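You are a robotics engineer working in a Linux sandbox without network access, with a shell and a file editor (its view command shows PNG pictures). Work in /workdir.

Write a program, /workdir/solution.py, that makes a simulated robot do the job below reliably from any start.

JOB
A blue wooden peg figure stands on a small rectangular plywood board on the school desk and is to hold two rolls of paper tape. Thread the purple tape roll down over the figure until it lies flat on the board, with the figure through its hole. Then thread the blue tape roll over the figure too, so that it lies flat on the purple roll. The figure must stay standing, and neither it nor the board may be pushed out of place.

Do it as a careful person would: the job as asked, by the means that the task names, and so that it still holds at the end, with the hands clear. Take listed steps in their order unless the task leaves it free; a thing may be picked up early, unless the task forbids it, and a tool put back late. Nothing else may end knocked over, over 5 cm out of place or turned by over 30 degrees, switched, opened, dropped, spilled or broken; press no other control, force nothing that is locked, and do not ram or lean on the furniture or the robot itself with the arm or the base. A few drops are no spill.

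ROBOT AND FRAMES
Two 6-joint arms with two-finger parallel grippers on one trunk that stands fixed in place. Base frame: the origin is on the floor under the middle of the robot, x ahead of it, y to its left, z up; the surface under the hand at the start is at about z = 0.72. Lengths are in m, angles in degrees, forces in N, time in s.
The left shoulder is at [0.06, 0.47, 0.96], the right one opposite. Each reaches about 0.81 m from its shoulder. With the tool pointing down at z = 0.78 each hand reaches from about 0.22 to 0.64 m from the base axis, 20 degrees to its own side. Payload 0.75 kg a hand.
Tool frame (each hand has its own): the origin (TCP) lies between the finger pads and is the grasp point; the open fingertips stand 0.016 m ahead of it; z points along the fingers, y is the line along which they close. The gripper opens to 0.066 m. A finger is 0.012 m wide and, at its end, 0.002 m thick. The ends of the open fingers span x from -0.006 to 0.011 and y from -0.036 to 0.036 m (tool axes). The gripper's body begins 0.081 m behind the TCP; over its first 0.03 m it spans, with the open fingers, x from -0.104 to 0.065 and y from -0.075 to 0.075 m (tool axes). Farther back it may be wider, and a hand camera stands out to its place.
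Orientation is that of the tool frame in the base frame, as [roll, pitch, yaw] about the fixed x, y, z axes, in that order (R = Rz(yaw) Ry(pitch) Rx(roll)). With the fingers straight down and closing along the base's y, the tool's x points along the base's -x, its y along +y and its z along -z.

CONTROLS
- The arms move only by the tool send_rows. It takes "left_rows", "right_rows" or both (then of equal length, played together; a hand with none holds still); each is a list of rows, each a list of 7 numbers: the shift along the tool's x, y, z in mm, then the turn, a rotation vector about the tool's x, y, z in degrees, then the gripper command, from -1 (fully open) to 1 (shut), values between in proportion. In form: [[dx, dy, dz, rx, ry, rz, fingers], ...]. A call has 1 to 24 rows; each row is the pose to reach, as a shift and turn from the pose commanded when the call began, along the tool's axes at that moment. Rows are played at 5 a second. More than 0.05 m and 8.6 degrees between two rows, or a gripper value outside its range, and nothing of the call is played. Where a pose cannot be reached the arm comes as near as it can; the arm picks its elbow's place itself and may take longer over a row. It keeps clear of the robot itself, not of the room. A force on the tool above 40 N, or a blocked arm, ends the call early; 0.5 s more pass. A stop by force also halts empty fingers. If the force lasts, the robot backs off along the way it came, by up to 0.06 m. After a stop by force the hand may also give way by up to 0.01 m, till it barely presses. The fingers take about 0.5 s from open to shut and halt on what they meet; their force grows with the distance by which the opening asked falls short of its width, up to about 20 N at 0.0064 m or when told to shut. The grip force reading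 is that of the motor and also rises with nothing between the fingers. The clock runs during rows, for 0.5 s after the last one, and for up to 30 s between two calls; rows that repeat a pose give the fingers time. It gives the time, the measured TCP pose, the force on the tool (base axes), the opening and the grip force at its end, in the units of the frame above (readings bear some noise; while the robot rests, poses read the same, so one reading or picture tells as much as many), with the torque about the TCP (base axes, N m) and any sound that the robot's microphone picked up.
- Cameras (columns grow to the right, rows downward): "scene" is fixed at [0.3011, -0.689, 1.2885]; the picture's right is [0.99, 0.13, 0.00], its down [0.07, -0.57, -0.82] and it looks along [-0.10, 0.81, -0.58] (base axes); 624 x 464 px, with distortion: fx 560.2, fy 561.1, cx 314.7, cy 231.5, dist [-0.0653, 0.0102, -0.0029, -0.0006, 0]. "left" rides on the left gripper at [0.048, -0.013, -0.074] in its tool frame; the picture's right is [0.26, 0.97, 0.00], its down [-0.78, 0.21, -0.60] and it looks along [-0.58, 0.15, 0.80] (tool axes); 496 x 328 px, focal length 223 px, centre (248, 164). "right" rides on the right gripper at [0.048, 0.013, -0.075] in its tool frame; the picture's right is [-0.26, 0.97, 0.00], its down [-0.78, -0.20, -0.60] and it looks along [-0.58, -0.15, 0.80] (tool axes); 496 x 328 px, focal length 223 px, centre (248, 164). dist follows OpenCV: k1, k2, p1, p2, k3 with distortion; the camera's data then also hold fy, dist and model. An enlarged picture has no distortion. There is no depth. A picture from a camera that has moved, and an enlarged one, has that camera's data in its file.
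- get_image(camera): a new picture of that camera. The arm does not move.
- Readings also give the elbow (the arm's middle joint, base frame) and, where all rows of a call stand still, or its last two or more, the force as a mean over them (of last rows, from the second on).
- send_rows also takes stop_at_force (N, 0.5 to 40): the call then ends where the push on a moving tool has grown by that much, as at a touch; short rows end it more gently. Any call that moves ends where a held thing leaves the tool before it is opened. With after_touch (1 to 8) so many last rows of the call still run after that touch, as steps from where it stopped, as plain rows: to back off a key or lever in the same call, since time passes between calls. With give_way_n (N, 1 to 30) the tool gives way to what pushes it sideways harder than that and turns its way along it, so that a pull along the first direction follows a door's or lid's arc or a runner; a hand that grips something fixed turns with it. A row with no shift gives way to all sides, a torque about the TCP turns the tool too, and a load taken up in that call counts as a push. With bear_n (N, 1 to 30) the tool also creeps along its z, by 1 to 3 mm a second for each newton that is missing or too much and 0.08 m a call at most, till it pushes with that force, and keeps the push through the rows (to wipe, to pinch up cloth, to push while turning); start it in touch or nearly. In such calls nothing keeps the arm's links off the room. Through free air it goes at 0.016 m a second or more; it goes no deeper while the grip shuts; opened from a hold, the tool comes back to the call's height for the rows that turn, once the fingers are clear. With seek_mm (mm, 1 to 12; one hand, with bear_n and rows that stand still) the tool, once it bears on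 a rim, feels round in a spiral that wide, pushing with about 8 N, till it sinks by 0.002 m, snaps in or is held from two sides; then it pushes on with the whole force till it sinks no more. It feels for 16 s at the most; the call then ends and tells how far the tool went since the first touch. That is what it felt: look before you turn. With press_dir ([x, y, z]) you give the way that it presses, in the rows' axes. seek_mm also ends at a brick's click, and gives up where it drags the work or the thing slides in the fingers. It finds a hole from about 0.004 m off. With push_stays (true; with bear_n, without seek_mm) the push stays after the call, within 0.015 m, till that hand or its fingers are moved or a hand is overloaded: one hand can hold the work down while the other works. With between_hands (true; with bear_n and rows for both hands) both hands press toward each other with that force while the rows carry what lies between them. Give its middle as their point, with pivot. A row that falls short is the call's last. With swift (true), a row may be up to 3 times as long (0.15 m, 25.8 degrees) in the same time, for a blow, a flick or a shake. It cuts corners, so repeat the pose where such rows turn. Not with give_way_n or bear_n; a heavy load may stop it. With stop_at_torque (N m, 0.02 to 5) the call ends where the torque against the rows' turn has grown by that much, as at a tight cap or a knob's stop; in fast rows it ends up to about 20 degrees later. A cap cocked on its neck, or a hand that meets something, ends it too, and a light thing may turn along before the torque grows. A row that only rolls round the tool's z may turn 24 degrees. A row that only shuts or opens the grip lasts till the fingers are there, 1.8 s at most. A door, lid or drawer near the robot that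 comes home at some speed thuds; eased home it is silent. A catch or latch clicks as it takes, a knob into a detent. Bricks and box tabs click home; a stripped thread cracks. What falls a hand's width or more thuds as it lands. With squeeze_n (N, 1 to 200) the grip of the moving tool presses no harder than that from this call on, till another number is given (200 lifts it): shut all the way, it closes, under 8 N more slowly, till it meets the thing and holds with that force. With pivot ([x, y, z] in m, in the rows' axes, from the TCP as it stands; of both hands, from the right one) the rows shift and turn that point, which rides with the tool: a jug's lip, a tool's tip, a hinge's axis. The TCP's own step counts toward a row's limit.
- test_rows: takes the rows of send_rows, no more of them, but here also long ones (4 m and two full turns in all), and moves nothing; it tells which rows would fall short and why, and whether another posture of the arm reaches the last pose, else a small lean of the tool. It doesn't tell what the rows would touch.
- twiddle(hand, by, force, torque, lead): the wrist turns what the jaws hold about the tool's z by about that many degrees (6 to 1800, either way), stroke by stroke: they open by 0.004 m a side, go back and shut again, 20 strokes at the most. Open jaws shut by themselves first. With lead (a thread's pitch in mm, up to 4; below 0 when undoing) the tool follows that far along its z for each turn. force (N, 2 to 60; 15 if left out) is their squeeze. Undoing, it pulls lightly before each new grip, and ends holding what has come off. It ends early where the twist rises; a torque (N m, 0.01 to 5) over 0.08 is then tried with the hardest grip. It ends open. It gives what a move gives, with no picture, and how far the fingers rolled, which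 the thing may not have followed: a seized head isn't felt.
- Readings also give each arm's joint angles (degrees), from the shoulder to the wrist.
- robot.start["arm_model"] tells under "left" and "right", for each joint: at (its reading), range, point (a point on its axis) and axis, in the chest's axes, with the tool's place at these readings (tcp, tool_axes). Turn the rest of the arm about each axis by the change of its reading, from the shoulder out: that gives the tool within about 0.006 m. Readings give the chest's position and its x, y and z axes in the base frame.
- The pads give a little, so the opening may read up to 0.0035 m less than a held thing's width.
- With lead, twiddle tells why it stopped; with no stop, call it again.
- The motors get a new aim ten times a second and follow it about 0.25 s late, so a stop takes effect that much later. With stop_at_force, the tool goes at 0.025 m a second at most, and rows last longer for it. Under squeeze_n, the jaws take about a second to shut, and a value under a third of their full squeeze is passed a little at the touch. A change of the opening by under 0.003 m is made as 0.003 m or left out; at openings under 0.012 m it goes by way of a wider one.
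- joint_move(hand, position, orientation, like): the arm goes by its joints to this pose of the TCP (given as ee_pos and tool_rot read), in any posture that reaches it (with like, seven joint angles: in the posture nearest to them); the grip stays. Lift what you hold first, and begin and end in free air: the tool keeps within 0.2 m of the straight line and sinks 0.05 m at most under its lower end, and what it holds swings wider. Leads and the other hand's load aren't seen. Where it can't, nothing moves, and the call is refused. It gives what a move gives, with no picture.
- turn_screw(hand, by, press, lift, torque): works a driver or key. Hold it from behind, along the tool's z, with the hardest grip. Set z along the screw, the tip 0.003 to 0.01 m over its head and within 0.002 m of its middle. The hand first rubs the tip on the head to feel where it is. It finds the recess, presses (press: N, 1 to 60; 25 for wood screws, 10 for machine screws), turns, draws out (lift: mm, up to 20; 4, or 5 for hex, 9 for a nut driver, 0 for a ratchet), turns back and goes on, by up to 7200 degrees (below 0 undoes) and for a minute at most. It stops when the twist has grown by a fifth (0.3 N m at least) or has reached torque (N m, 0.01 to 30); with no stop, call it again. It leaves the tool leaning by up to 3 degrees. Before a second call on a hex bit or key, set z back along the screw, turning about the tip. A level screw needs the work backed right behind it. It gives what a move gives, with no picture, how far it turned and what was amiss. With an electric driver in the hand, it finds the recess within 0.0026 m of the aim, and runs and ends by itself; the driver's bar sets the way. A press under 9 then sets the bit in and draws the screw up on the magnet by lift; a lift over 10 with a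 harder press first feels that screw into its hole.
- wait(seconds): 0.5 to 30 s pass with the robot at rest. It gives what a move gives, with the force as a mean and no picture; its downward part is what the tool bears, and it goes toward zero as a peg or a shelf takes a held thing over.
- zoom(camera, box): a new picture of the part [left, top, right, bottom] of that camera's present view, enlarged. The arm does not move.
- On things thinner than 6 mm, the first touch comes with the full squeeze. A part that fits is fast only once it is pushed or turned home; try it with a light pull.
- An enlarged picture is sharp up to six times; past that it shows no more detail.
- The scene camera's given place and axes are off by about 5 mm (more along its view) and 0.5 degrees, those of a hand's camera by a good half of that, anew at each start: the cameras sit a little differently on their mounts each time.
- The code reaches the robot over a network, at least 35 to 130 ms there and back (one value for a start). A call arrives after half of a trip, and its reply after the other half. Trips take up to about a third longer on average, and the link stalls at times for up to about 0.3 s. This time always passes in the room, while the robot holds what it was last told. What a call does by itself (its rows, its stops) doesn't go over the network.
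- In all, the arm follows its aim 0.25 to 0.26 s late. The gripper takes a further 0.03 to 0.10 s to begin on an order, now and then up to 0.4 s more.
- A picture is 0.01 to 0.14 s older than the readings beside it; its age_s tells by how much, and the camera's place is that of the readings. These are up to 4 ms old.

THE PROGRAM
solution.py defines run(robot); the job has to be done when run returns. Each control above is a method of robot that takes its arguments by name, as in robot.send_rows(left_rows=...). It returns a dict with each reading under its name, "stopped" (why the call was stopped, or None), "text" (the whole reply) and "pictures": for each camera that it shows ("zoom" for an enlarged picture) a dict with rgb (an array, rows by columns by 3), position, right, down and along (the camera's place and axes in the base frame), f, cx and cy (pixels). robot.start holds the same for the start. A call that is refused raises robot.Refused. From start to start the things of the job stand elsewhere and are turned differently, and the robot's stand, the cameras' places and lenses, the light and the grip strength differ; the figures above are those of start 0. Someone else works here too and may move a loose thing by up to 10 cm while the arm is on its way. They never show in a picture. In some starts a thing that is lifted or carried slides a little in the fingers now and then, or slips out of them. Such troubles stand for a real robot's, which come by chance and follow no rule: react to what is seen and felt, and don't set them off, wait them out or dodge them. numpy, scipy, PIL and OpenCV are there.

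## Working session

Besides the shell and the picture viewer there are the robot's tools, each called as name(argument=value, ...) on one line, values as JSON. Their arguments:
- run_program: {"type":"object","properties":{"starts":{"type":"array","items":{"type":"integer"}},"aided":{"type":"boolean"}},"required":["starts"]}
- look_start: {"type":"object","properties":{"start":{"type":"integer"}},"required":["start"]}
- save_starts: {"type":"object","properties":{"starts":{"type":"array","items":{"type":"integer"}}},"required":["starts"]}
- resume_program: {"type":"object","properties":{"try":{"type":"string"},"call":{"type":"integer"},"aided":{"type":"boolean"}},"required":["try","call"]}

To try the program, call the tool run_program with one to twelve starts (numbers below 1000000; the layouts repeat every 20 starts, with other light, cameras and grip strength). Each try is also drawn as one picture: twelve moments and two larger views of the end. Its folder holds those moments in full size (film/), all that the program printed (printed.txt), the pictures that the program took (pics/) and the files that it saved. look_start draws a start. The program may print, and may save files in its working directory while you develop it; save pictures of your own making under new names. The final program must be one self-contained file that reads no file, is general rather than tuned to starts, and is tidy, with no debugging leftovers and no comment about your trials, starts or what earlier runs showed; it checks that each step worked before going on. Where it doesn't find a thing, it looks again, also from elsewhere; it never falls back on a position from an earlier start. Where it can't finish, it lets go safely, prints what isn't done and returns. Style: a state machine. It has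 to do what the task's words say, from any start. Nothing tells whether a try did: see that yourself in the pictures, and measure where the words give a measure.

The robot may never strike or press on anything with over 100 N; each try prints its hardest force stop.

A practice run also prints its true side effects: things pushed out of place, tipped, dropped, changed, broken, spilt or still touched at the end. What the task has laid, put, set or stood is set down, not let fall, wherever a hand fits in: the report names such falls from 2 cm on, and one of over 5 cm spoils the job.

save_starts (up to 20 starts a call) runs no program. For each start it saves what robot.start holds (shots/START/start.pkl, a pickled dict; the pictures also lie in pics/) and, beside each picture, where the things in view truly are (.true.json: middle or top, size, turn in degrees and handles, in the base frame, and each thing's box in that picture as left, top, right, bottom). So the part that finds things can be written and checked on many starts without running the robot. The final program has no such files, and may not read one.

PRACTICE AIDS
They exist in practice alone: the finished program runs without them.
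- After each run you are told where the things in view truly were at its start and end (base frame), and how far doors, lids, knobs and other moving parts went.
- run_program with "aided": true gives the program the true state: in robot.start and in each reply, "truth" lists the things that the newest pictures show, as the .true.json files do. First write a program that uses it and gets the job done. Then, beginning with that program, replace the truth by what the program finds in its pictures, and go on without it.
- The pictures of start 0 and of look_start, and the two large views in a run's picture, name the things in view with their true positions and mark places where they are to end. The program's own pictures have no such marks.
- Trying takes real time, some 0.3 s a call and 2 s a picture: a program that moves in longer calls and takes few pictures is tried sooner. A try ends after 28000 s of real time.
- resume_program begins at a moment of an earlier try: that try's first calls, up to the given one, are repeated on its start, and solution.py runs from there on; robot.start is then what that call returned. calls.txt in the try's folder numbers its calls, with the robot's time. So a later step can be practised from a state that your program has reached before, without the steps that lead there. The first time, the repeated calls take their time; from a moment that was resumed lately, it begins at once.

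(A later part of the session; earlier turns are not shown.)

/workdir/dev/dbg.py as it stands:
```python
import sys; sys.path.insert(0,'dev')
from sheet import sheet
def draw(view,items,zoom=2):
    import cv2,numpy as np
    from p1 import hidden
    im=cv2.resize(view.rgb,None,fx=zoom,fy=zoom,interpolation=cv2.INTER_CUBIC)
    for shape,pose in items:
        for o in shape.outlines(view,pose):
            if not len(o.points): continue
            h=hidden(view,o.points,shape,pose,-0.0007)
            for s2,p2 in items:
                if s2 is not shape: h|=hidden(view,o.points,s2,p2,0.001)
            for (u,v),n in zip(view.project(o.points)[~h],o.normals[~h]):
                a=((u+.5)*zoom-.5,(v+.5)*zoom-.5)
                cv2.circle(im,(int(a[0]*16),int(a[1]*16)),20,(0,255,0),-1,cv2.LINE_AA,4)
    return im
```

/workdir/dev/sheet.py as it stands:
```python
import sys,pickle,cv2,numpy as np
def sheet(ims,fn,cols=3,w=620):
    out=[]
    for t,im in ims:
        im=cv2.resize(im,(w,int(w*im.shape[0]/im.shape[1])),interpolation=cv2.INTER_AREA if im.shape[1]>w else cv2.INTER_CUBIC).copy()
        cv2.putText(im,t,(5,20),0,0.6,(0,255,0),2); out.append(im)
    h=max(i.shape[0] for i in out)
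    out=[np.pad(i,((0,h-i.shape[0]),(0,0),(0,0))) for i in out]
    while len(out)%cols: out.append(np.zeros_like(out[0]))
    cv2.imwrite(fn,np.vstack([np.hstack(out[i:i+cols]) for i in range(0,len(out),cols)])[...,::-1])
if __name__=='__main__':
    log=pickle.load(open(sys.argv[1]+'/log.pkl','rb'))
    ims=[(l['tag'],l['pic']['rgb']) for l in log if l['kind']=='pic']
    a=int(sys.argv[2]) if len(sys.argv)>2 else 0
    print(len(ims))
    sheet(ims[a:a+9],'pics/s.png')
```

```bash
cd /workdir; cat dev/p3.py
```

```text
# ---------------------------------------------------------------------------------------- job

TIP = np.array([0.005, 0.0, FINGER_REACH])  # the middle between the fingers' ends, in the tool frame
TIP_CORNERS = np.array([(x, y, FINGER_REACH) for x in (-0.001, 0.010) for y in (-0.036, 0.036)])
GRIP_DEPTH = 0.0045     # the fingers' ends reach this far below the roll's middle
THREADING_REACH = EASY_STRETCH + HAND_LENGTH * np.sin(np.radians(28))
SWINGS = np.radians([0, 15, -15, 30, -30, 45, -45, 60, -60, 75, -75, 90, -90])
# Where the figure's middle is brought in the tool frame (y outwards) to see it past the held roll.
SIGHTS = np.array([(0.005, 0.06, 0.09), (0.0, -0.05, 0.095), (0.01, 0.1, 0.16), (-0.02, -0.08, 0.18)])
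LOOKOUTS = [(0.36, -0.18), (0.36, 0.14), (0.5, -0.04), (0.42, -0.36), (0.48, 0.3), (0.28, -0.03)]

# Points of the open hand (tool frame): the widening fingers, the body's front and the camera.
HAND_POINTS = np.array(
    [(0.002 + x * (0.008 + 0.3 * back), side * (0.033 + y * (0.003 + 0.4 * back)), FINGER_REACH - back)
     for back in np.linspace(0, 0.097, 12) for x in (-1, 0, 1) for y in (0, 0.5, 1) for side in (-1, 1)]
    + [(x, y, -0.081) for x in np.linspace(-0.104, 0.065, 12) for y in np.linspace(-0.075, 0.075, 11)]
    + [(x, y, -0.062) for x in np.linspace(0.03, 0.07, 4) for y in np.linspace(-0.035, 0.035, 6)])
FOOTPRINTS = np.array([(x, side * y, 0.0) for x in np.linspace(-0.012, 0.012, 7)
                       for y in np.linspace(0.029, 0.05, 8) for side in (-1, 1)])

State = Enum("State", "SURVEY CHOOSE_HAND APPROACH GRASP SET_ASIDE AIM THREAD RELEASE INSPECT RECOVER GIVE_UP PARK DONE")


def gripping_pose(roll, axes):
    """The tool's pose with these axes and the fingers on both sides of the roll."""
    return Pose(roll.point - GRIP_DEPTH * roll.axis - axes @ TIP, axes)


class Job:
    """The state machine. Each state is the method of its name and returns the next state."""
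    MOST_VISITS = 16

    def __init__(self, robot):
        self.robot = robot
        self.arms = [Arm(robot, side) for side in ("right", "left")]
        self.stand = Stand()
        self.places = {}      # where the things were last seen
        self.desk_spots = []  # where rolls have lain, so where there is desk
        self.overview = None  # the last picture of the scene camera
        self.lookout = 0      # how many views the present search has used up
        self.aside = None     # where the roll is to be set down instead of being threaded
        self.picked = None    # where it lay, as the hand saw it
        self.lean = self.swing = 0.0
        self.misses = Counter()  # the swings with which the hand has failed to get around the roll
        self.axes = np.eye(3)
        self.trouble = None

    @property
    def roll(self):
        return BLUE if self.stand.rolls else PURPLE

    @property
    def carried(self):
        return self.arm.held.carried_by(self.arm.tool)

    def run(self):
        state, visits = State.SURVEY, Counter()
        while state is not State.DONE:
            visits[state] += 1
            if visits[state] > self.MOST_VISITS:
                self.trouble = self.trouble or f"{state.name} failed too often"
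                state = {State.GIVE_UP: State.PARK, State.PARK: State.DONE}.get(state, State.GIVE_UP)
                continue
            print(state.name, self.roll.colour, self.arm.side)  # DEV
            try:
                state = getattr(self, state.name.lower())()
            except (Dropped, Blocked, self.robot.Refused) as error:
                print(f"{state.name}: {type(error).__name__} {error}")
                state = state if state in (State.GIVE_UP, State.PARK) else State.RECOVER
        for roll in (PURPLE, BLUE):
            if roll not in self.stand.rolls:
                print(f"Not done: the {roll.colour} roll isn't on the figure ({self.trouble}).")
        if len(self.stand.rolls) == 2:
            print("Done: both rolls lie flat around the standing figure.")

    # Finding the things

    def survey(self):
        """Looks from one place after another till the figure and the next roll are found."""
        while self.lookout < 2 * (len(LOOKOUTS) + 3):
            view = self.next_view()
            for roll in (PURPLE, BLUE)[len(self.stand.rolls):]:
                seen = find(view, roll)
                if seen:
                    self.places[roll] = seen
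                    self.desk_spots.append(seen.point)
            if FIGURE not in self.places:
                seen = find(view, FIGURE, [(roll, self.places[roll]) for roll in (PURPLE, BLUE) if roll in self.places])
                if seen:
                    self.places[FIGURE] = seen
            if FIGURE in self.places and self.roll in self.places:
                return State.CHOOSE_HAND
        self.trouble = "the figure" if FIGURE not in self.places else f"the {self.roll.colour} roll"
        self.trouble += " wasn't found"
        return State.GIVE_UP

    def next_view(self):
        """The scene camera, the hand from higher up, the scene camera past the arms, then each lookout."""
        number = self.lookout % (len(LOOKOUTS) + 3)
        self.lookout += 1
        if number == 1:
            return self.look_at(self.arm.tool.point, 0.22)
        if number > 2:
            point = np.append(LOOKOUTS[number - 3], DESK_Z)
            self.take_turn(min(self.arms, key=lambda arm: arm.distance(point)))
            return self.look_at(point, 0.22)
        if number == 2:
            for arm in (self.arm, *self.arms):
                arm.travel(arm.home)
        self.overview = View(self.robot.get_image(camera="scene")["pictures"]["scene"])
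        return self.overview

    def take_turn(self, arm):
        for other in self.arms:
            if other is not arm:
                other.park()
        self.arm = arm

    def look_at(self, point, height):
        """A picture of a place on the desk, from that high and a little short of it."""
        heading, lean = self.arm.heading(point), self.arm.lean_for(point) or LEANS[-1]
        back = min(height * np.tan(lean) + 0.025, self.arm.distance(point) - 0.24)
        station = np.append(point[:2], DESK_Z + height) - back * level_direction(heading)
        self.arm.travel(Pose(station, tool_axes(heading, lean)))
        return self.arm.look()

    # Picking up

    def choose_hand(self):
        """Takes the hand that reaches both the roll and the figure, or one that brings the roll nearer."""
        if FIGURE not in self.places or self.roll not in self.places:
            return State.SURVEY
        roll, figure = self.places[self.roll].point, self.places[FIGURE].point
        arm = min(self.arms, key=lambda arm: max(arm.distance(roll), arm.distance(figure)))
        fetcher, threader = (min(self.arms, key=lambda arm: arm.distance(point)) for point in (roll, figure))
        self.aside = None
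        if fetcher is not threader and max(arm.distance(roll), arm.distance(figure)) > THREADING_REACH:
            self.aside = self.handover_spot(fetcher, threader)
            arm = arm if self.aside is None else fetcher
        if arm.lean_for(roll) is None or arm.lean_for(figure if self.aside is None else self.aside) is None:
            self.trouble = "out of reach"
            return State.GIVE_UP
        self.take_turn(arm)
        return State.APPROACH

    def handover_spot(self, fetcher, threader):
        """A bare spot, well off the board and among the known places, that both hands reach; or None."""
        figure = self.places[FIGURE].point
        known = np.array([figure, *self.desk_spots])
        board = Pose(figure, self.stand.pose.frame if self.stand.pose else np.eye(3))
        half = np.array([BOARD_LENGTH, BOARD_WIDTH if self.stand.pose else BOARD_LENGTH]) / 2
        costs = {}
        for x in np.arange(known[:, 0].min(), known[:, 0].max(), 0.005):
            for y in np.arange(known[:, 1].min(), known[:, 1].max(), 0.01):
                spot = np.array([x, y, DESK_Z])
                room = np.linalg.norm(np.maximum(abs(upright(spot).inside(board).point[:2]) - half, 0))
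                reach = max(threader.distance(spot) + 0.015, fetcher.distance(spot))
                if room > 0.045 and reach < THREADING_REACH:
                    area = np.vstack([circle(spot, UP, radius, 24) for radius in (0.01, 0.025, 0.04)])
                    margin = min(room - 0.045, x - known[:, 0].min(), 0.025)
                    costs[x, y] = max(reach, 0.6) - 3 * margin + 0.2 * clutter(self.overview, area, spot)
        return np.append(min(costs, key=costs.get), DESK_Z) if costs else None

    def approach(self):
        """Looks at the roll from above and chooses how to turn the hand for it."""
        expected = self.places[self.roll]
        view = self.look_at(expected.point, TRAVEL_Z - DESK_Z + 0.01)
        self.picked = find(view, self.roll)
        if not self.picked:
            del self.places[self.roll]
            return State.SURVEY
        if np.linalg.norm((self.picked.point - expected.point)[:2]) > 0.035:
            self.places[self.roll] = self.picked
            return State.CHOOSE_HAND
        goal = self.places[FIGURE].point if self.aside is None else self.aside
        figure = self.places[FIGURE].point + self.picked.point - expected.point
        foot = self.picked.point - ROLL_HEIGHT / 2 * UP
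        costs = {}
        for swing in SWINGS:
            lean = max(self.arm.lean_for(self.picked.point, swing) or LEANS[-1], self.arm.lean_for(goal))
            heading = self.arm.heading(foot) + swing
            tool = gripping_pose(self.picked, tool_axes(heading, lean))
            hand = tool.point + HAND_POINTS @ tool.frame.T - figure
            room = np.linalg.norm(hand[hand[:, 2] < FIGURE_HEIGHT + 0.015, :2], axis=1).min()
            costs[swing, lean] = (clutter(view, foot + FOOTPRINTS @ turn(heading * UP).T, foot)
                                  + 0.12 * abs(swing) + 0.4 * lean + 80 * max(0, 0.04 - room)
                                  + sum(0.3 * count for missed, count in self.misses.items() if abs(missed - swing) < 0.3)
                                  + 100 * max(0, self.arm.stretch(tool.point, tool.frame) - FULL_STRETCH))
        print("   costs", " ".join("%d/%d:%.2f" % (round(np.degrees(k[0])), round(np.degrees(k[1])), c) for k, c in costs.items()))  # DEV
        self.swing, self.lean = min(costs, key=costs.get)
        return State.GRASP

    def grasp(self):
        """Comes down around the roll, measuring it again at each height, shuts the fingers and lifts."""
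        arm, roll = self.arm, self.picked
        level = tool_axes(arm.heading(roll.point) + self.swing, self.lean)
        axes = level
        arm.go(gripping_pose(roll, axes).shifted(0.1 * UP))
        for height, leeway in [(0.045, 0.025), (0.018, 0.008)] + [(0.0, 0.005)] * 4:
            arm.move(gripping_pose(roll, axes).shifted(height * roll.axis), pace=0.012, touch=height == 0)
            seen = follow(arm.look(), self.roll, roll)
            if not seen or np.linalg.norm(seen.point - roll.point) > leeway or degrees_between(seen.axis, UP) > 30:
                break
            roll = seen
            if height > 0 and degrees_between(axes @ level.T @ UP, roll.axis) > 1.5:
                axes = turn_between(UP, roll.axis) @ level
            miss = arm.tool.point + arm.tool.frame @ TIP - roll.point + GRIP_DEPTH * roll.axis
            print("   grasp", height, "miss", miss * 1000, "axis", np.degrees(roll.axis[:2]), "z", round((roll.point[2] - 0.7275) * 1000, 1), "shift", np.median(arm.camera_shifts or [np.zeros(3)], axis=0) * 1000)  # DEV
            if height == 0 and np.linalg.norm(miss) < 0.003 and abs(miss @ roll.axis) < 0.0018:
                arm.set_grip(SHUT)
                if abs(arm.gap - 2 * ROLL_RADIUS) > 0.008:
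                    break
                self.picked, arm.held = roll, roll.inside(arm.tool)
                self.lookout = 0
                self.misses.clear()
                arm.rise(TRAVEL_Z)
                return State.AIM if self.aside is None else State.SET_ASIDE
        self.misses[self.swing] += height == 0
        if arm.grip == SHUT:
            arm.set_grip(OPEN)
        return State.APPROACH

    def measure_held(self, view, others=()):
        """Measures how the roll sits in the fingers now. Tells whether it was seen."""
        for slide in (0.0, 0.008):
            seen = follow(view, self.roll, self.carried.shifted(-slide * UP), others, tilt=10)
            if seen:
                self.arm.held = seen.inside(self.arm.tool)
                return True
        return False

    def levelled(self, point, up, most=20):
        """Tool axes that bring the held roll flat at the point, by most degrees and as far as the arm allows."""
        axis = self.axes @ self.arm.held.axis
        tilt = degrees_between(axis, up)
        limit = max(FULL_STRETCH, self.arm.stretch(point, self.axes))
        for angle in np.arange(min(tilt, most), 1, -1) if tilt > 2.5 else []:
            axes = turn(np.radians(angle) * unit(np.cross(axis, up))) @ self.axes
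            if self.arm.stretch(point, axes) <= limit and degrees_between(axes[:, 2], -up) < 40:
                return axes
        return self.axes

    def bring(self, point, **options):
        """Moves the held roll's middle to the point."""
        self.arm.move(Pose(point - self.axes @ self.arm.held.point, self.axes), **options)

    def room_below(self, surface):
        """How far the hand may come down till the roll is all but on the surface, the fingers clear of it."""
        roll, tool = self.carried.inside(surface), self.arm.tool.inside(surface)
        rim = circle(roll.point - ROLL_HEIGHT / 2 * roll.axis, roll.axis, ROLL_RADIUS)
        return min(rim[:, 2].min() - 0.002, (tool.point + TIP_CORNERS @ tool.frame.T)[:, 2].min() - 0.0035)

    def set_aside(self):
        """Sets the roll down on the desk: for the other hand, or where it lay, to grip it anew."""
        arm, surface = self.arm, self.picked.shifted(-ROLL_HEIGHT / 2 * self.picked.axis)
        if self.aside is not None:
            self.places[self.roll], way = upright(self.aside + ROLL_HEIGHT / 2 * UP), self.aside - self.places[self.roll].point
            surface = surface.shifted(way - UP * (way @ surface.axis) / surface.axis[2])
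            self.swing = 0.0
        self.axes = tool_axes(arm.heading(surface.point) + self.swing, self.lean)
        arm.travel(Pose(np.append(surface.point[:2], TRAVEL_Z), self.axes))
        self.measure_held(arm.look(CLOSE_UP))
        self.axes = self.levelled(surface.point, surface.axis)
        self.bring(surface.point + 0.03 * surface.axis, pace=0.015)
        self.measure_held(arm.look(CLOSE_UP))
        self.bring(self.carried.point - (self.room_below(surface) + 0.003) * surface.axis, pace=0.005, touch=True)
        arm.set_grip(OPEN)
        arm.rise(TRAVEL_Z)
        return State.CHOOSE_HAND

    # Threading

    def aim(self):
        """Carries the roll over the figure, and measures the figure and the roll's seat in the fingers."""
        arm, figure = self.arm, self.places[FIGURE].point
        self.axes = tool_axes(arm.heading(figure), self.lean)
        for number, sight in enumerate(SIGHTS * (1, arm.outward, 1)):
            arm.travel(Pose(np.append(figure[:2], BOARD_Z + FIGURE_HEIGHT / 2) - self.axes @ sight, self.axes))
            view = arm.look(CLOSE_UP + arm.outward * np.array([60, 0, 60, 0]) if number == 0 else None)
            if not self.measure_held(view):
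                return State.SET_ASIDE
            if self.stand.locate(view, [(self.roll, self.carried)]):
                break
        else:
            self.stand.pose = None
            del self.places[FIGURE]
            return State.SET_ASIDE
        figure = self.stand.place(FIGURE)
        if np.linalg.norm((figure.point - self.places[FIGURE].point)[:2]) > 0.035:
            self.places[FIGURE] = figure
            return State.AIM if (arm.lean_for(figure.point) or np.inf) <= self.lean + 0.04 else State.SET_ASIDE
        return State.THREAD

    def thread(self):
        """Lowers the roll over the figure in short steps, centring it by a new picture at each."""
        arm = self.arm
        for _ in range(30):
            figure = self.stand.place(FIGURE)
            offset = self.carried.inside(figure).point
            miss, over_head = np.linalg.norm(offset[:2]), offset[2] - ROLL_HEIGHT / 2 - FIGURE_HEIGHT
            room = self.room_below(figure.shifted(self.stand.top * figure.axis))
            self.dev_step(offset, room)  # DEV
            if room < 0.002:
                return State.RELEASE
            self.axes = self.levelled(figure.point, figure.axis, most=20 if over_head > 0.015 else 4)
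            if over_head > 0.005 and not self.sits_well(figure.axis):
                return State.SET_ASIDE
            if miss > 0.003:
                step = max(over_head - 0.018, 0)
            else:
                step = room if room < 0.008 else min(0.012 + max(over_head - 0.01, 0), room - 0.005)
            self.bring(figure.point + (offset[2] - step) * figure.axis, pace=0.005 + miss / 8,
                       touch=step > room - 0.002)
            view = arm.look(CLOSE_UP)
            seen = self.measure_held(view, self.stand.things())
            seen &= self.stand.follow(view, [(self.roll, self.carried)], moved=np.hypot(miss, step))
            if not seen and over_head - step > 0:
                return State.AIM
        return State.RECOVER

    def sits_well(self, up):
        """Whether the fingers still have a fair hold of the roll and can bring it flat enough."""
        held = self.arm.held
        return (held.point - TIP) @ held.axis > -0.0045 and degrees_between(self.axes @ held.axis, up) < 11

    def release(self):
        self.arm.set_grip(OPEN)
        self.arm.rise(self.arm.tool.point[2] + 0.07, self.stand.pose.axis)
        return State.INSPECT

    def inspect(self):
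        """Checks, from more than one place if need be, that the roll lies flat around the standing figure."""
        roll, figure = self.roll, self.stand.place(FIGURE).point
        self.stand.add(roll)
        for aside, height in [(0, 0.12), (0.04, 0.14)]:
            view = self.look_at(figure + turn(self.arm.heading(figure) * UP) @ (0, aside, 0), height)
            if self.stand.locate(view) and all(self.stand.shows(view, part) for part in self.stand.rolls):
                print("   parts", {(s.colour, s is FIGURE): p.point * 1000 for s, p in self.stand.seats.items()})  # DEV
                self.lookout = 0
                return State.PARK if roll is BLUE else State.CHOOSE_HAND
        self.stand.remove(roll)
        del self.places[roll]
        return State.SURVEY

    # Setbacks and the end

    def recover(self):
        """Gets the hand clear after a slip or a blocked move, and finds out where the roll is."""
        arm = self.arm
        if arm.held:
            arm.rise(TRAVEL_Z)
            self.aside = None
            return State.SET_ASIDE
        arm.set_grip(OPEN)
        arm.rise(TRAVEL_Z)
        if self.stand.pose and np.linalg.norm((arm.tool.point - self.stand.pose.point)[:2]) < 0.04:
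            return State.INSPECT
        self.places.pop(self.roll, None)
        return State.SURVEY

    def give_up(self):
        if self.arm.held:
            self.aside = None
            self.set_aside()
        return State.PARK

    def park(self):
        self.arm.park()
        return State.DONE


def run(robot):
    Job(robot).run()
```

```bash
cd /workdir; cat dev/log.py; cat dev/sum.py; cat dev/both.sh; cat dev/t7.py; ls runs; nproc
```

```text
# DEV LOGGING
import pickle, time, traceback
np.set_printoptions(precision=1, suppress=True, linewidth=220, sign=' ', floatmode='fixed')
LOG = []
import builtins
DEV = []
STATES = []
def print(*a):
    line = ' '.join(str(x) for x in a); DEV.append(line)
    w = line.split()
    if w and w[0] in State.__members__ and len(w) == 3: STATES.append(w[0][:4].lower() + ('' if w[0] != 'GRASP' else '(%s,%s)' % (w[1][0], w[2][0])))
    elif not line.startswith(' ') or 'STOP' in line or 'SOUND' in line: STATES.append('[%s]' % line.strip()[:110])
class Spy:
    def __init__(self, robot):
        self._r = robot; self.start = robot.start; self.Refused = robot.Refused; self.calls = 0; self.truth = robot.start.get('truth'); self.fmax = 0; self.t = 0
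    def __getattr__(self, name):
        def call(**kw):
            r = getattr(self._r, name)(**kw); self.calls += 1
            if r.get('truth') is not None and r.get('pictures'): self.truth = r['truth']
            if r.get('stopped'): print('   STOP call', self.calls, r['stopped'][:200])
            if 'sound' in r and r['sound']: print('   SOUND', r['sound'])
            for s in ('left', 'right'):
                if s + '_rows' in kw: self.F = np.linalg.norm(r[s + '_ft_force']); self.fmax = max(self.fmax, self.F); self.t = r['time']
            for k, p in (r.get('pictures') or {}).items():
                LOG.append(dict(kind='pic', tag='%d %s' % (self.calls, kw['camera']), pic=p, truth=r.get('truth'), call=self.calls))
            return r
        return call
_look = Arm.look
def look(self, box=None):
    v = _look(self, box); LOG[-1].update(origin=v.origin, tool=tuple(self.tool), held=self.held and tuple(self.held), side=self.side); return v
Arm.look = look
_move = Arm.move
def move(self, goal, pace=0.025, touch=False):
    p0 = self.tool.point; _move(self, goal, pace, touch); H = turn(UP * self.heading(goal.point))
    print('      move', self.robot.calls, self.side[0], H.T @ (goal.point - p0) * 1000, 'err', H.T @ (self.tool.point - goal.point) * 1000, np.degrees(H.T @ turn_vector(self.tool.frame @ goal.frame.T)), 'str %.3f F %.0f gap %.1f' % (self.stretch(goal.point, goal.frame), self.robot.F, self.gap * 1000))
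Arm.move = move
def dev_step(self, offset, room):
    f = self.stand.place(FIGURE); H = turn(UP * self.arm.heading(f.point)); held = self.arm.held
    LOG[-1].update(shapes=[(s.colour, type(s).__name__, tuple(self.stand.place(s))) for s in self.stand.seats] + [('plywood', 'Board', tuple(self.stand.pose))] + [(self.roll.colour, 'Roll', tuple(self.carried))])
    off = H.T @ turn_between(f.axis, UP) @ f.frame @ offset; out = ''
    T = LOG[-1].get('truth') or []
    ft = [t for t in T if t['name'] == 'wooden peg figure']; rt = [t for t in T if t['name'] == 'paper tape roll' and np.linalg.norm(np.array(t['centre']) - self.carried.point) < 0.04]
    if ft and rt:
        r = max(rt, key=lambda t: t['centre'][2]); tr = H.T @ (np.array(r['centre']) - ft[0]['centre'] + UP * 0.030)
        out = 'ERR %s true tilt %d fig %s %d' % ((off - tr) * 1000, r['tilt'], ft[0]['centre'], ft[0]['tilt'])
    print('   thread', self.robot.calls, off * 1000, 'room %.1f' % (room * 1000), 'tilt', np.degrees(H.T @ (self.carried.axis - f.axis))[:2], 'hold %.1f' % (1000 * (held.point - TIP) @ held.axis), 'up', np.degrees(f.axis[:2]), 'figoff', self.stand.seats[FIGURE].point[:2] * 1000, out)
Job.dev_step = dev_step
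def run(robot):
    spy = Spy(robot); t0 = time.process_time()
    try:
        job = Job(spy)
        if 'stage' in globals(): stage(job); job = Job2(job, spy) if 'Job2' in globals() else job
        job.run()
    finally:
        print('calls', spy.calls, 'time', spy.t, 'cpu %.0f' % (time.process_time() - t0), 'Fmax %.0f' % spy.fmax)
        builtins.print(' '.join(STATES)); open('dev.txt', 'w').write('\n'.join(DEV) + '\n')
        pickle.dump(LOG, open('log.pkl', 'wb'))
import sys,re,numpy as np
A=[];S=[]
for r in sys.argv[1:]:
    eps=[];cur=None;gr=0;lean=None
    for l in open(r+'/dev.txt'):
        if l.startswith('THREAD') and cur is None: cur=[];name=l.split()[1][0]+l.split()[2][0]
        if l.startswith(('RELEASE','SET_ASIDE','RECOVER')) and cur: eps.append((name,cur)); cur=None
        if l.startswith('   thread') and cur is not None:
            v=[float(x) for x in re.findall(r'-?\d+\.?\d*',l)]
            cur.append(v)
    for name,c in eps:
        c=[v for v in c if len(v)>=20]
        if not c: continue
        c=np.array([v[:20] for v in c]); off=c[:,1:4]; err=c[:,12:15]; true=off-err
        m=true[:,2]<69; d=np.hypot(*true[m,:2].T) if m.any() else np.zeros(1)
        A+=list(err[m]); S+=list(d)
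        print('%-14s %s n%d first err %4.1f | true miss max %.1f | err max %.1f z %4.1f | hold %4.1f..%4.1f tilt %d end h %.1f tilt %d | fig moved %.1f'%(r[5:],name,len(c),np.hypot(*err[0,:2]),d.max(),np.hypot(*err[m,:2].T).max() if m.any() else 0,err[-1,2],c[:,7].min(),c[:,7].max(),c[:,15].max(),true[-1,2]-(7.5 if name[0]=='p' else 22.5),c[-1,15],1000*np.hypot(*(c[-1,16:18]-c[0,16:18]))))
A=np.array(A);print('err mean',A.mean(0).round(2),'rms',np.sqrt((A**2).mean(0)).round(2),'true miss rms %.2f max %.1f'%(np.sqrt(np.mean(np.square(S))),max(S)))
# both.sh "SUB1" "SUB2" runs...
a="$1"; b="$2"; shift; shift
SUB="$a" python dev/t7.py -vv "$@" > /tmp/a.txt & SUB="$b" python dev/t7.py -vv "$@" > /tmp/b.txt; wait
for f in /tmp/a.txt /tmp/b.txt; do tail -2 $f; grep -v '^ ' $f | grep -E 'f[0-9]+\((-?[3-9]\.|-?[0-9.]+ -?[3-9]\.)|[LFH]-|False'; done
"""Replays the threading perception on logged pictures. python dev/t7.py [-v] runs..."""
import sys,pickle,glob,builtins,importlib,os; sys.path.insert(0,'dev')
import numpy as np
np.set_printoptions(precision=1,suppress=True,linewidth=220,sign=' ',floatmode='fixed')
src=''.join(open('dev/'+f).read() for f in (os.environ.get('P1','p1.py'),'p2.py','p3.py'))
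for kv in os.environ.get('SUB','').split(';'):
    if kv: a,b=kv.split('=>'); assert a in src,a; src=src.replace(a,b)
V='-v' in sys.argv
G={'print':(lambda *a:None) if '-vv' not in sys.argv else print}; exec(src,G); globals().update({k:v for k,v in G.items() if k!='print' and not k.startswith('__')})
from dbg import draw
from sheet import sheet
class A: pass
def episodes(log):
    ep=[]; fig=None
    for l in log:
        for t in l.get('truth') or []:
            if t['name']=='wooden peg figure': fig=np.array(t['centre'])
        l['fig']=fig
        if l.get('held') and fig is not None and np.linalg.norm((l['tool'][0]-fig)[:2])<0.09 and (not ep or l['call']-ep[-1]['call']<5): ep.append(l)
        elif ep and l.get('side'):
            yield ep,l; ep=[]
allerr=[]; ims=[]
for r in [a for a in sys.argv[1:] if a[0]!='-']:
    log=pickle.load(open(r+'/log.pkl','rb')); seen=0; kept=None
    for ep,after in episodes(log):
        if len(ep)<5 and seen: continue
        seen+=1
        job=Job.__new__(Job); job.stand=Stand(); job.arm=A(); job.arm.held=Pose(*ep[0]['held']); job.arm.tool=Pose(*ep[0]['tool'])
        v=View(ep[0]['pic']); v.origin=ep[0]['origin']
        if overlap(v,BLUE,job.carried)>overlap(v,PURPLE,job.carried):
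            if kept: job.stand=kept
            else: job.stand.add(PURPLE)
        ok=False; out=[]; last=None
        for l in ep[:16]:
            v=View(l['pic']); v.origin=l['origin']; job.arm.tool=Pose(*l['tool'])
            h=job.measure_held(v,job.stand.things() if ok else ())
            oth=[(job.roll,job.carried)]
            if ok:
                d=np.linalg.norm(l['tool'][0]-last)
                ok=job.stand.follow(v,oth,d) if 'P1' not in os.environ else job.stand.follow(v,oth); how='f'
            else: ok=job.stand.locate(v,oth); how='l'
            last=l['tool'][0]
            if not ok or not h: out.append('%d:%s%s'%(l['call'],how.upper()+'-' if not ok else '','H-' if not h else '')); continue
            f=job.stand.place(FIGURE); off=turn_between(f.axis,UP)@(job.carried.point-f.point)
            rt=[t for t in l['truth'] if t['name']=='paper tape roll' and np.linalg.norm(np.array(t['centre'])-job.carried.point)<0.04]
            if not rt: continue
            tr=np.array(max(rt,key=lambda t:t['centre'][2])['centre'])-l['fig']+0.030*UP
            e=turn(-np.arctan2(l['fig'][1]-(0.47 if l['side']=='left' else -0.47),l['fig'][0]-.06)*UP)@(off-tr)*1000
            out.append('%s%d(%.1f %.1f %.1f)'%(how,off[2]*1000,*e))
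            if off[2]<0.09: allerr.append((off[2]*1000,*e))
            if V: ims.append(('%s %d'%(r[-7:],l['call']),draw(v,[(BOARD,job.stand.pose)]+job.stand.things()+oth,zoom=620/v.size[0])))
        ins=''
        if ok and off[2]<0.036:
            job.stand.add(job.roll); v=View(after['pic']); v.origin=after['origin']
            ins='INSPECT %s %s'%(job.stand.locate(v),[bool(job.stand.shows(v,p)) for p in job.stand.rolls])
            kept=job.stand
        print(r[5:],ep[0]['side'][0],'lean %d'%degrees_between(ep[0]['tool'][1][:,2],-UP),' '.join(out),ins)
e=np.array(allerr)
if len(e): print('n',len(e),'mean',e[:,1:].mean(0),'rms',np.sqrt((e[:,1:]**2).mean(0)).round(2).tolist(),'max',abs(e[:,1:]).max(0))
if len(e):
    for lo,hi in ((75,90),(60,75),(47,60),(35,47),(20,35),(0,20)):
        m=(e[:,0]>=lo)&(e[:,0]<hi); print('h',lo,e[m,1:].mean(0),e[m,1:].std(0),end=' ')
    print()
if V: a=int(os.environ.get('A',0)); sheet(ims[a:a+9],'pics/s.png')
002_start0
003_start0
004_start1
005_start1
005_start4
006_start11
006_start4
006_start8
007_start0
007_start1
007_start4
008_start10
008_start2
008_start3
008_start5
008_start6
008_start7
008_start8
008_start9
009_start10
009_start11
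009_start12
009_start13
009_start14
009_start15
009_start2
009_start8
010_start16
010_start17
010_start18
010_start19
010_start20
010_start21
010_start22
010_start23
2
```

```bash
cd /workdir; time sh dev/both.sh "tilt=0.2 + 15 * moved=>tilt=0.2 + 25 * moved" "search=0.003 + 0.15 * moved=>search=0.003 + 0.1 * moved;tilt=0.2 + 15 * moved=>tilt=0.2 + 20 * moved" runs/009* runs/010* runs/008*
```

```text
n 327 mean [-0.4  0.1  0.5] rms [0.98, 0.79, 0.7] max [ 6.0  6.4  2.3]
h 75 [-0.4  0.4  0.6] [ 1.1  1.4  0.5] h 60 [-0.6  0.3  0.8] [ 0.4  0.6  0.5] h 47 [-1.2  0.2  0.7] [ 0.6  0.4  0.3] h 35 [-0.7  0.1  0.5] [ 0.6  0.5  0.5] h 20 [-0.3 -0.0  0.4] [ 0.6  0.4  0.4] h 0 [ 0.4 -0.5  0.1] [ 0.8  0.6  0.4] 
009_start10 l lean 19 l94(-0.1 -5.2 -2.0) f80(0.0 -3.4 0.0) f79(0.4 -3.4 0.4) f66(0.2 -1.6 0.0) f53(-1.7 -0.2 0.6) f41(-1.5 -0.5 0.5) f30(-0.9 0.4 0.9) f23(-0.7 0.0 0.3) INSPECT True [True, True]
010_start19 r lean 9 15:L- l113(-2.4 2.0 0.9) f85(-0.5 2.4 0.5) f84(-0.1 1.8 0.8) f64(-0.5 0.1 0.6) f51(-0.8 0.2 -0.2) f41(-0.7 0.3 0.3) f40(-0.1 -0.4 0.1) f26(0.2 0.1 0.2) f14(0.4 -0.6 -0.5) f9(0.9 0.0 0.1) INSPECT True [True]
010_start22 r lean 9 l99(-3.9 2.0 -1.3) f81(-6.0 6.4 0.6) f78(-5.4 4.1 1.6) f66(-1.2 1.1 1.5) f55(-2.0 0.4 1.1) f44(-0.5 0.5 0.2) f33(0.1 -0.3 0.4) f22(1.4 -0.6 -0.2) f14(1.4 -1.0 -0.2) f8(1.5 -0.8 0.5) INSPECT True [True]
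008_start10 r lean 21 l97(-0.0 -0.1 -1.0) f104(0.1 0.1 1.5) f141(-3.3 2.1 1.6) 
008_start2 r lean 9 15:L- 17:L- 19:L- 
008_start7 r lean 10 l102(0.2 0.9 0.6) f110(-2.1 0.4 0.6) f143(3.9 -5.4 0.3) f82(0.0 -0.1 0.8) f82(-0.1 0.0 0.7) f64(-0.8 0.4 0.8) f53(-0.3 0.2 1.2) f41(-0.5 0.4 0.5) f31(-0.5 0.4 0.4) f19(1.0 0.5 -0.3) f13(0.9 -0.9 -0.4) f8(-0.1 -0.5 0.8) INSPECT True [True]
008_start8 r lean 29 l93(-1.2 0.2 1.3) f109(0.0 1.3 1.3) f142(-3.2 2.2 3.4) f86(-0.4 0.1 0.9) f99(-1.3 0.0 1.1) f110(0.1 0.4 1.0) f83(-0.9 0.4 1.6) f64(-1.0 0.4 2.3) f49(-2.0 0.2 -0.1) f38(-1.4 0.4 0.5) f25(-0.2 -0.8 -0.3) f14(0.5 -0.6 -0.1) f7(1.3 -1.1 -0.1) INSPECT True [True]
n 327 mean [-0.4  0.1  0.5] rms [0.98, 0.78, 0.69] max [ 6.2  6.3  2.3]
h 75 [-0.4  0.3  0.6] [ 1.2  1.4  0.5] h 60 [-0.6  0.3  0.8] [ 0.4  0.5  0.5] h 47 [-1.2  0.2  0.7] [ 0.6  0.4  0.4] h 35 [-0.7  0.1  0.5] [ 0.6  0.4  0.4] h 20 [-0.2 -0.0  0.3] [ 0.6  0.4  0.3] h 0 [ 0.4 -0.5  0.1] [ 0.8  0.6  0.4] 
009_start10 l lean 19 l95(-0.3 -5.2 -1.8) f80(-0.0 -3.4 0.0) f79(0.4 -3.4 0.4) f65(0.1 -1.6 -0.0) f53(-1.7 -0.3 0.7) f41(-1.7 -0.5 0.5) f30(-0.9 0.4 0.9) f23(-0.7 0.0 0.3) INSPECT True [True, True]
010_start19 r lean 9 15:L- l113(-2.4 2.0 0.9) f85(-0.5 2.2 0.5) f84(-0.1 1.6 0.7) f64(-0.5 0.1 0.6) f51(-0.8 0.2 -0.2) f41(-0.6 0.3 0.3) f40(-0.1 -0.4 0.1) f26(0.2 0.1 0.2) f14(0.4 -0.6 -0.5) f9(0.9 0.0 0.1) INSPECT True [True]
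010_start22 r lean 9 l99(-3.9 1.9 -1.2) f81(-6.2 6.3 0.7) f78(-5.7 4.2 1.7) f66(-1.3 1.1 1.4) f55(-2.1 0.5 1.2) f44(-0.2 0.4 0.0) f33(0.4 -0.4 0.2) f22(1.7 -0.7 -0.3) f14(1.7 -1.1 -0.3) f8(1.7 -0.9 0.4) INSPECT True [True]
008_start10 r lean 21 l97(-0.0 -0.1 -1.0) f104(0.1 0.1 1.5) f141(-3.3 2.1 1.6) 
008_start2 r lean 9 15:L- 17:L- 19:L- 
008_start7 r lean 10 l102(0.2 0.9 0.6) f110(-2.1 0.3 0.6) f143(3.9 -5.3 0.3) f82(0.0 -0.1 0.8) f82(-0.1 0.0 0.7) f64(-0.8 0.4 0.8) f53(-0.3 0.2 1.2) f41(-1.2 0.5 0.7) f31(-0.6 0.5 0.7) f19(1.2 0.4 -0.1) f13(1.1 -0.9 -0.0) f8(0.9 -1.0 0.3) INSPECT True [True]
008_start8 r lean 29 l93(-1.2 0.2 1.3) f109(0.1 1.3 1.3) f142(-3.2 2.2 3.4) f86(-0.4 0.1 0.9) f99(-1.3 0.0 1.1) f110(0.1 0.4 1.0) f83(-0.9 0.4 1.6) f64(-1.1 0.4 2.3) f49(-1.9 0.2 -0.2) f38(-1.4 0.4 0.5) f25(-0.2 -0.8 -0.3) f14(0.3 -0.5 -0.1) f7(1.1 -1.0 -0.0) INSPECT True [True]
real	1m51.946s
user	3m41.437s
sys	0m0.283s
```

```bash
cd /workdir; python dev/t7.py -v runs/010_start22; grep -E 'thread|THREAD|AIM|move' runs/010_start22/dev.txt | sed -n 8,32p | cut -c1-200
```

```text
010_start22 r lean 9 l100(-3.9 1.9 -0.9) f81(-5.5 5.8 0.8) f78(-5.3 3.9 1.5) f66(-1.3 1.1 1.4) f55(-2.1 0.5 1.1) f43(-0.2 0.4 -0.0) f33(0.5 -0.5 0.1) f22(1.7 -0.8 -0.3) f14(1.7 -1.1 -0.4) f8(1.7 -1.0 0.4) INSPECT True [True]
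010_start22 r lean 10 l108(-2.5 0.9 -0.8) f88(-0.2 1.1 0.8) f66(-0.4 0.5 0.4) f54(-0.9 0.1 1.1) f41(-0.2 0.3 0.7) f32(0.6 -0.4 0.8) f26(0.1 -0.7 0.1) INSPECT True [True, True]
n 15 mean [-0.7  0.6  0.6] rms [2.24, 1.92, 0.8] max [ 5.5  5.8  1.5]
h 75 [-3.7  3.6  1.0] [ 2.5  1.9  0.3] h 60 [-0.9  0.8  0.9] [ 0.4  0.3  0.5] h 47 [-1.5  0.3  1.1] [ 0.6  0.2  0.0] h 35 [-0.2  0.4  0.4] [ 0.0  0.0  0.4] h 20 [ 0.7 -0.6  0.2] [ 0.6  0.2  0.4] h 0 [ 1.7 -1.0  0.0] [ 0.0  0.1  0.4] 
AIM purple right
      move 14 r [ 146.6   17.0    1.1] err [ 0.1  1.6 -4.5] [ 0.1  0.2 -0.1] str 0.461 F 19 gap 43.5
THREAD purple right
   thread 15 [-27.5  50.1 106.8] room 96.0 tilt [ 2.3 -2.2] hold 3.8 up [-3.1  0.2] figoff [ 0.2  0.0] ERR [-6.6  2.3  5.8] true tilt 5 fig [0.41, -0.11, 0.758] 0
      move 16 r [ 27.3 -50.7 -17.8] err [-0.4 -1.3 -1.6] [ 0.0 -0.1  0.4] str 0.479 F 15 gap 43.5
   thread 17 [ 7.2 -3.5 81.1] room 71.1 tilt [ 1.2  0.2] hold 4.2 up [-3.9 -1.1] figoff [ 0.2  0.0] ERR [ 1.0  0.2  0.1] true tilt 2 fig [0.41, -0.11, 0.758] 0
      move 18 r [-7.1  3.5 -0.6] err [-1.2 -0.7 -2.5] [-0.1  0.4 -0.2] str 0.471 F 22 gap 43.5
   thread 19 [-1.9 -1.2 78.0] room 67.6 tilt [ 2.0  0.2] hold 4.2 up [-3.8 -1.1] figoff [ 0.2  0.0] ERR [ 0.2 -0.6  1.0] true tilt 2 fig [0.41, -0.11, 0.758] 0
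      move 20 r [  2.6   0.8 -12.1] err [-1.3  0.3 -0.2] [-0.1  0.4  0.0] str 0.473 F 11 gap 43.5
   thread 21 [-0.9 -0.2 66.0] room 55.7 tilt [ 1.7  0.3] hold 4.2 up [-3.5 -1.1] figoff [ 0.2  0.0] ERR [-0.2  0.5  1.0] true tilt 2 fig [0.41, -0.11, 0.758] 0
      move 22 r [  1.5  -0.2 -11.9] err [ 0.4  0.5  0.4] [ 0.0 -0.0  0.1] str 0.473 F 5 gap 43.5
   thread 23 [ 0.6 -0.0 54.3] room 44.2 tilt [ 1.3  0.6] hold 4.1 up [-3.0 -0.9] figoff [ 0.1  0.0] ERR [-0.8  0.0  0.3] true tilt 2 fig [0.41, -0.11, 0.758] 0
      move 24 r [  0.0  -0.3 -12.0] err [-0.4  0.6  1.8] [ 0.1 -0.1  0.2] str 0.473 F 6 gap 43.5
   thread 25 [ 0.1 -0.1 44.2] room 34.2 tilt [ 1.1  0.4] hold 4.2 up [-3.0 -0.9] figoff [ 0.1  0.0] ERR [-0.6  0.7  0.2] true tilt 2 fig [0.41, -0.11, 0.758] 0
      move 26 r [  0.5  -0.3 -12.0] err [ 0.5 -0.4  1.6] [-0.1  0.2  0.1] str 0.473 F 15 gap 43.5
   thread 27 [ 2.0 -0.8 33.2] room 23.0 tilt [ 1.8  0.3] hold 3.9 up [-3.5 -1.1] figoff [ 0.1  0.1] ERR [-0.1 -0.1  0.2] true tilt 2 fig [0.41, -0.11, 0.758] 0
      move 28 r [ -1.4   0.4 -12.1] err [ 0.4 -0.9  1.8] [-0.2 -0.0 -0.4] str 0.473 F 8 gap 43.5
   thread 29 [ 0.9 -1.4 22.8] room 12.6 tilt [ 1.4  0.7] hold 4.0 up [-3.2 -0.9] figoff [ 0.1  0.2] ERR [ 0.9  0.0 -0.2] true tilt 2 fig [0.411, -0.11, 0.758] 0
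      move 30 r [-0.5  1.2 -7.7] err [-0.5 -0.4 -0.3] [-0.1 -0.2 -0.2] str 0.473 F 6 gap 43.5
   thread 31 [-1.1 -0.8 15.9] room 5.6 tilt [ 1.6  0.9] hold 4.1 up [-3.1 -1.4] figoff [ 0.1  0.2] ERR [-0.4 -0.1  0.9] true tilt 2 fig [0.411, -0.11, 0.758] 0
      move 32 r [ 1.5  0.7 -5.5] err [-1.4 -0.5 -1.2] [-0.1  0.2  0.1] str 0.474 F 18 gap 43.5
   thread 33 [-1.2 -0.5  9.5] room -0.9 tilt [ 2.1  0.8] hold 4.2 up [-3.2 -1.4] figoff [ 0.1  0.2] ERR [-0.5  0.1  1.5] true tilt 2 fig [0.411, -0.11, 0.758] 0
      move 35 r [-3.9  1.7 69.9] err [-0.3 -0.5 -2.8] [ 0.2  0.3  0.0] str 0.470 F 9 gap 65.4
      move 36 r [  0.0   0.0  27.1] err [-1.1  0.2 -1.5] [ 0.0  0.2  0.0] str 0.470 F 10 gap 65.4
      move 37 r [-45.6  -1.4  -3.5] err [ 3.2  2.8  3.5] [-0.3 -0.7  0.1] str 0.429 F 18 gap 65.4
```

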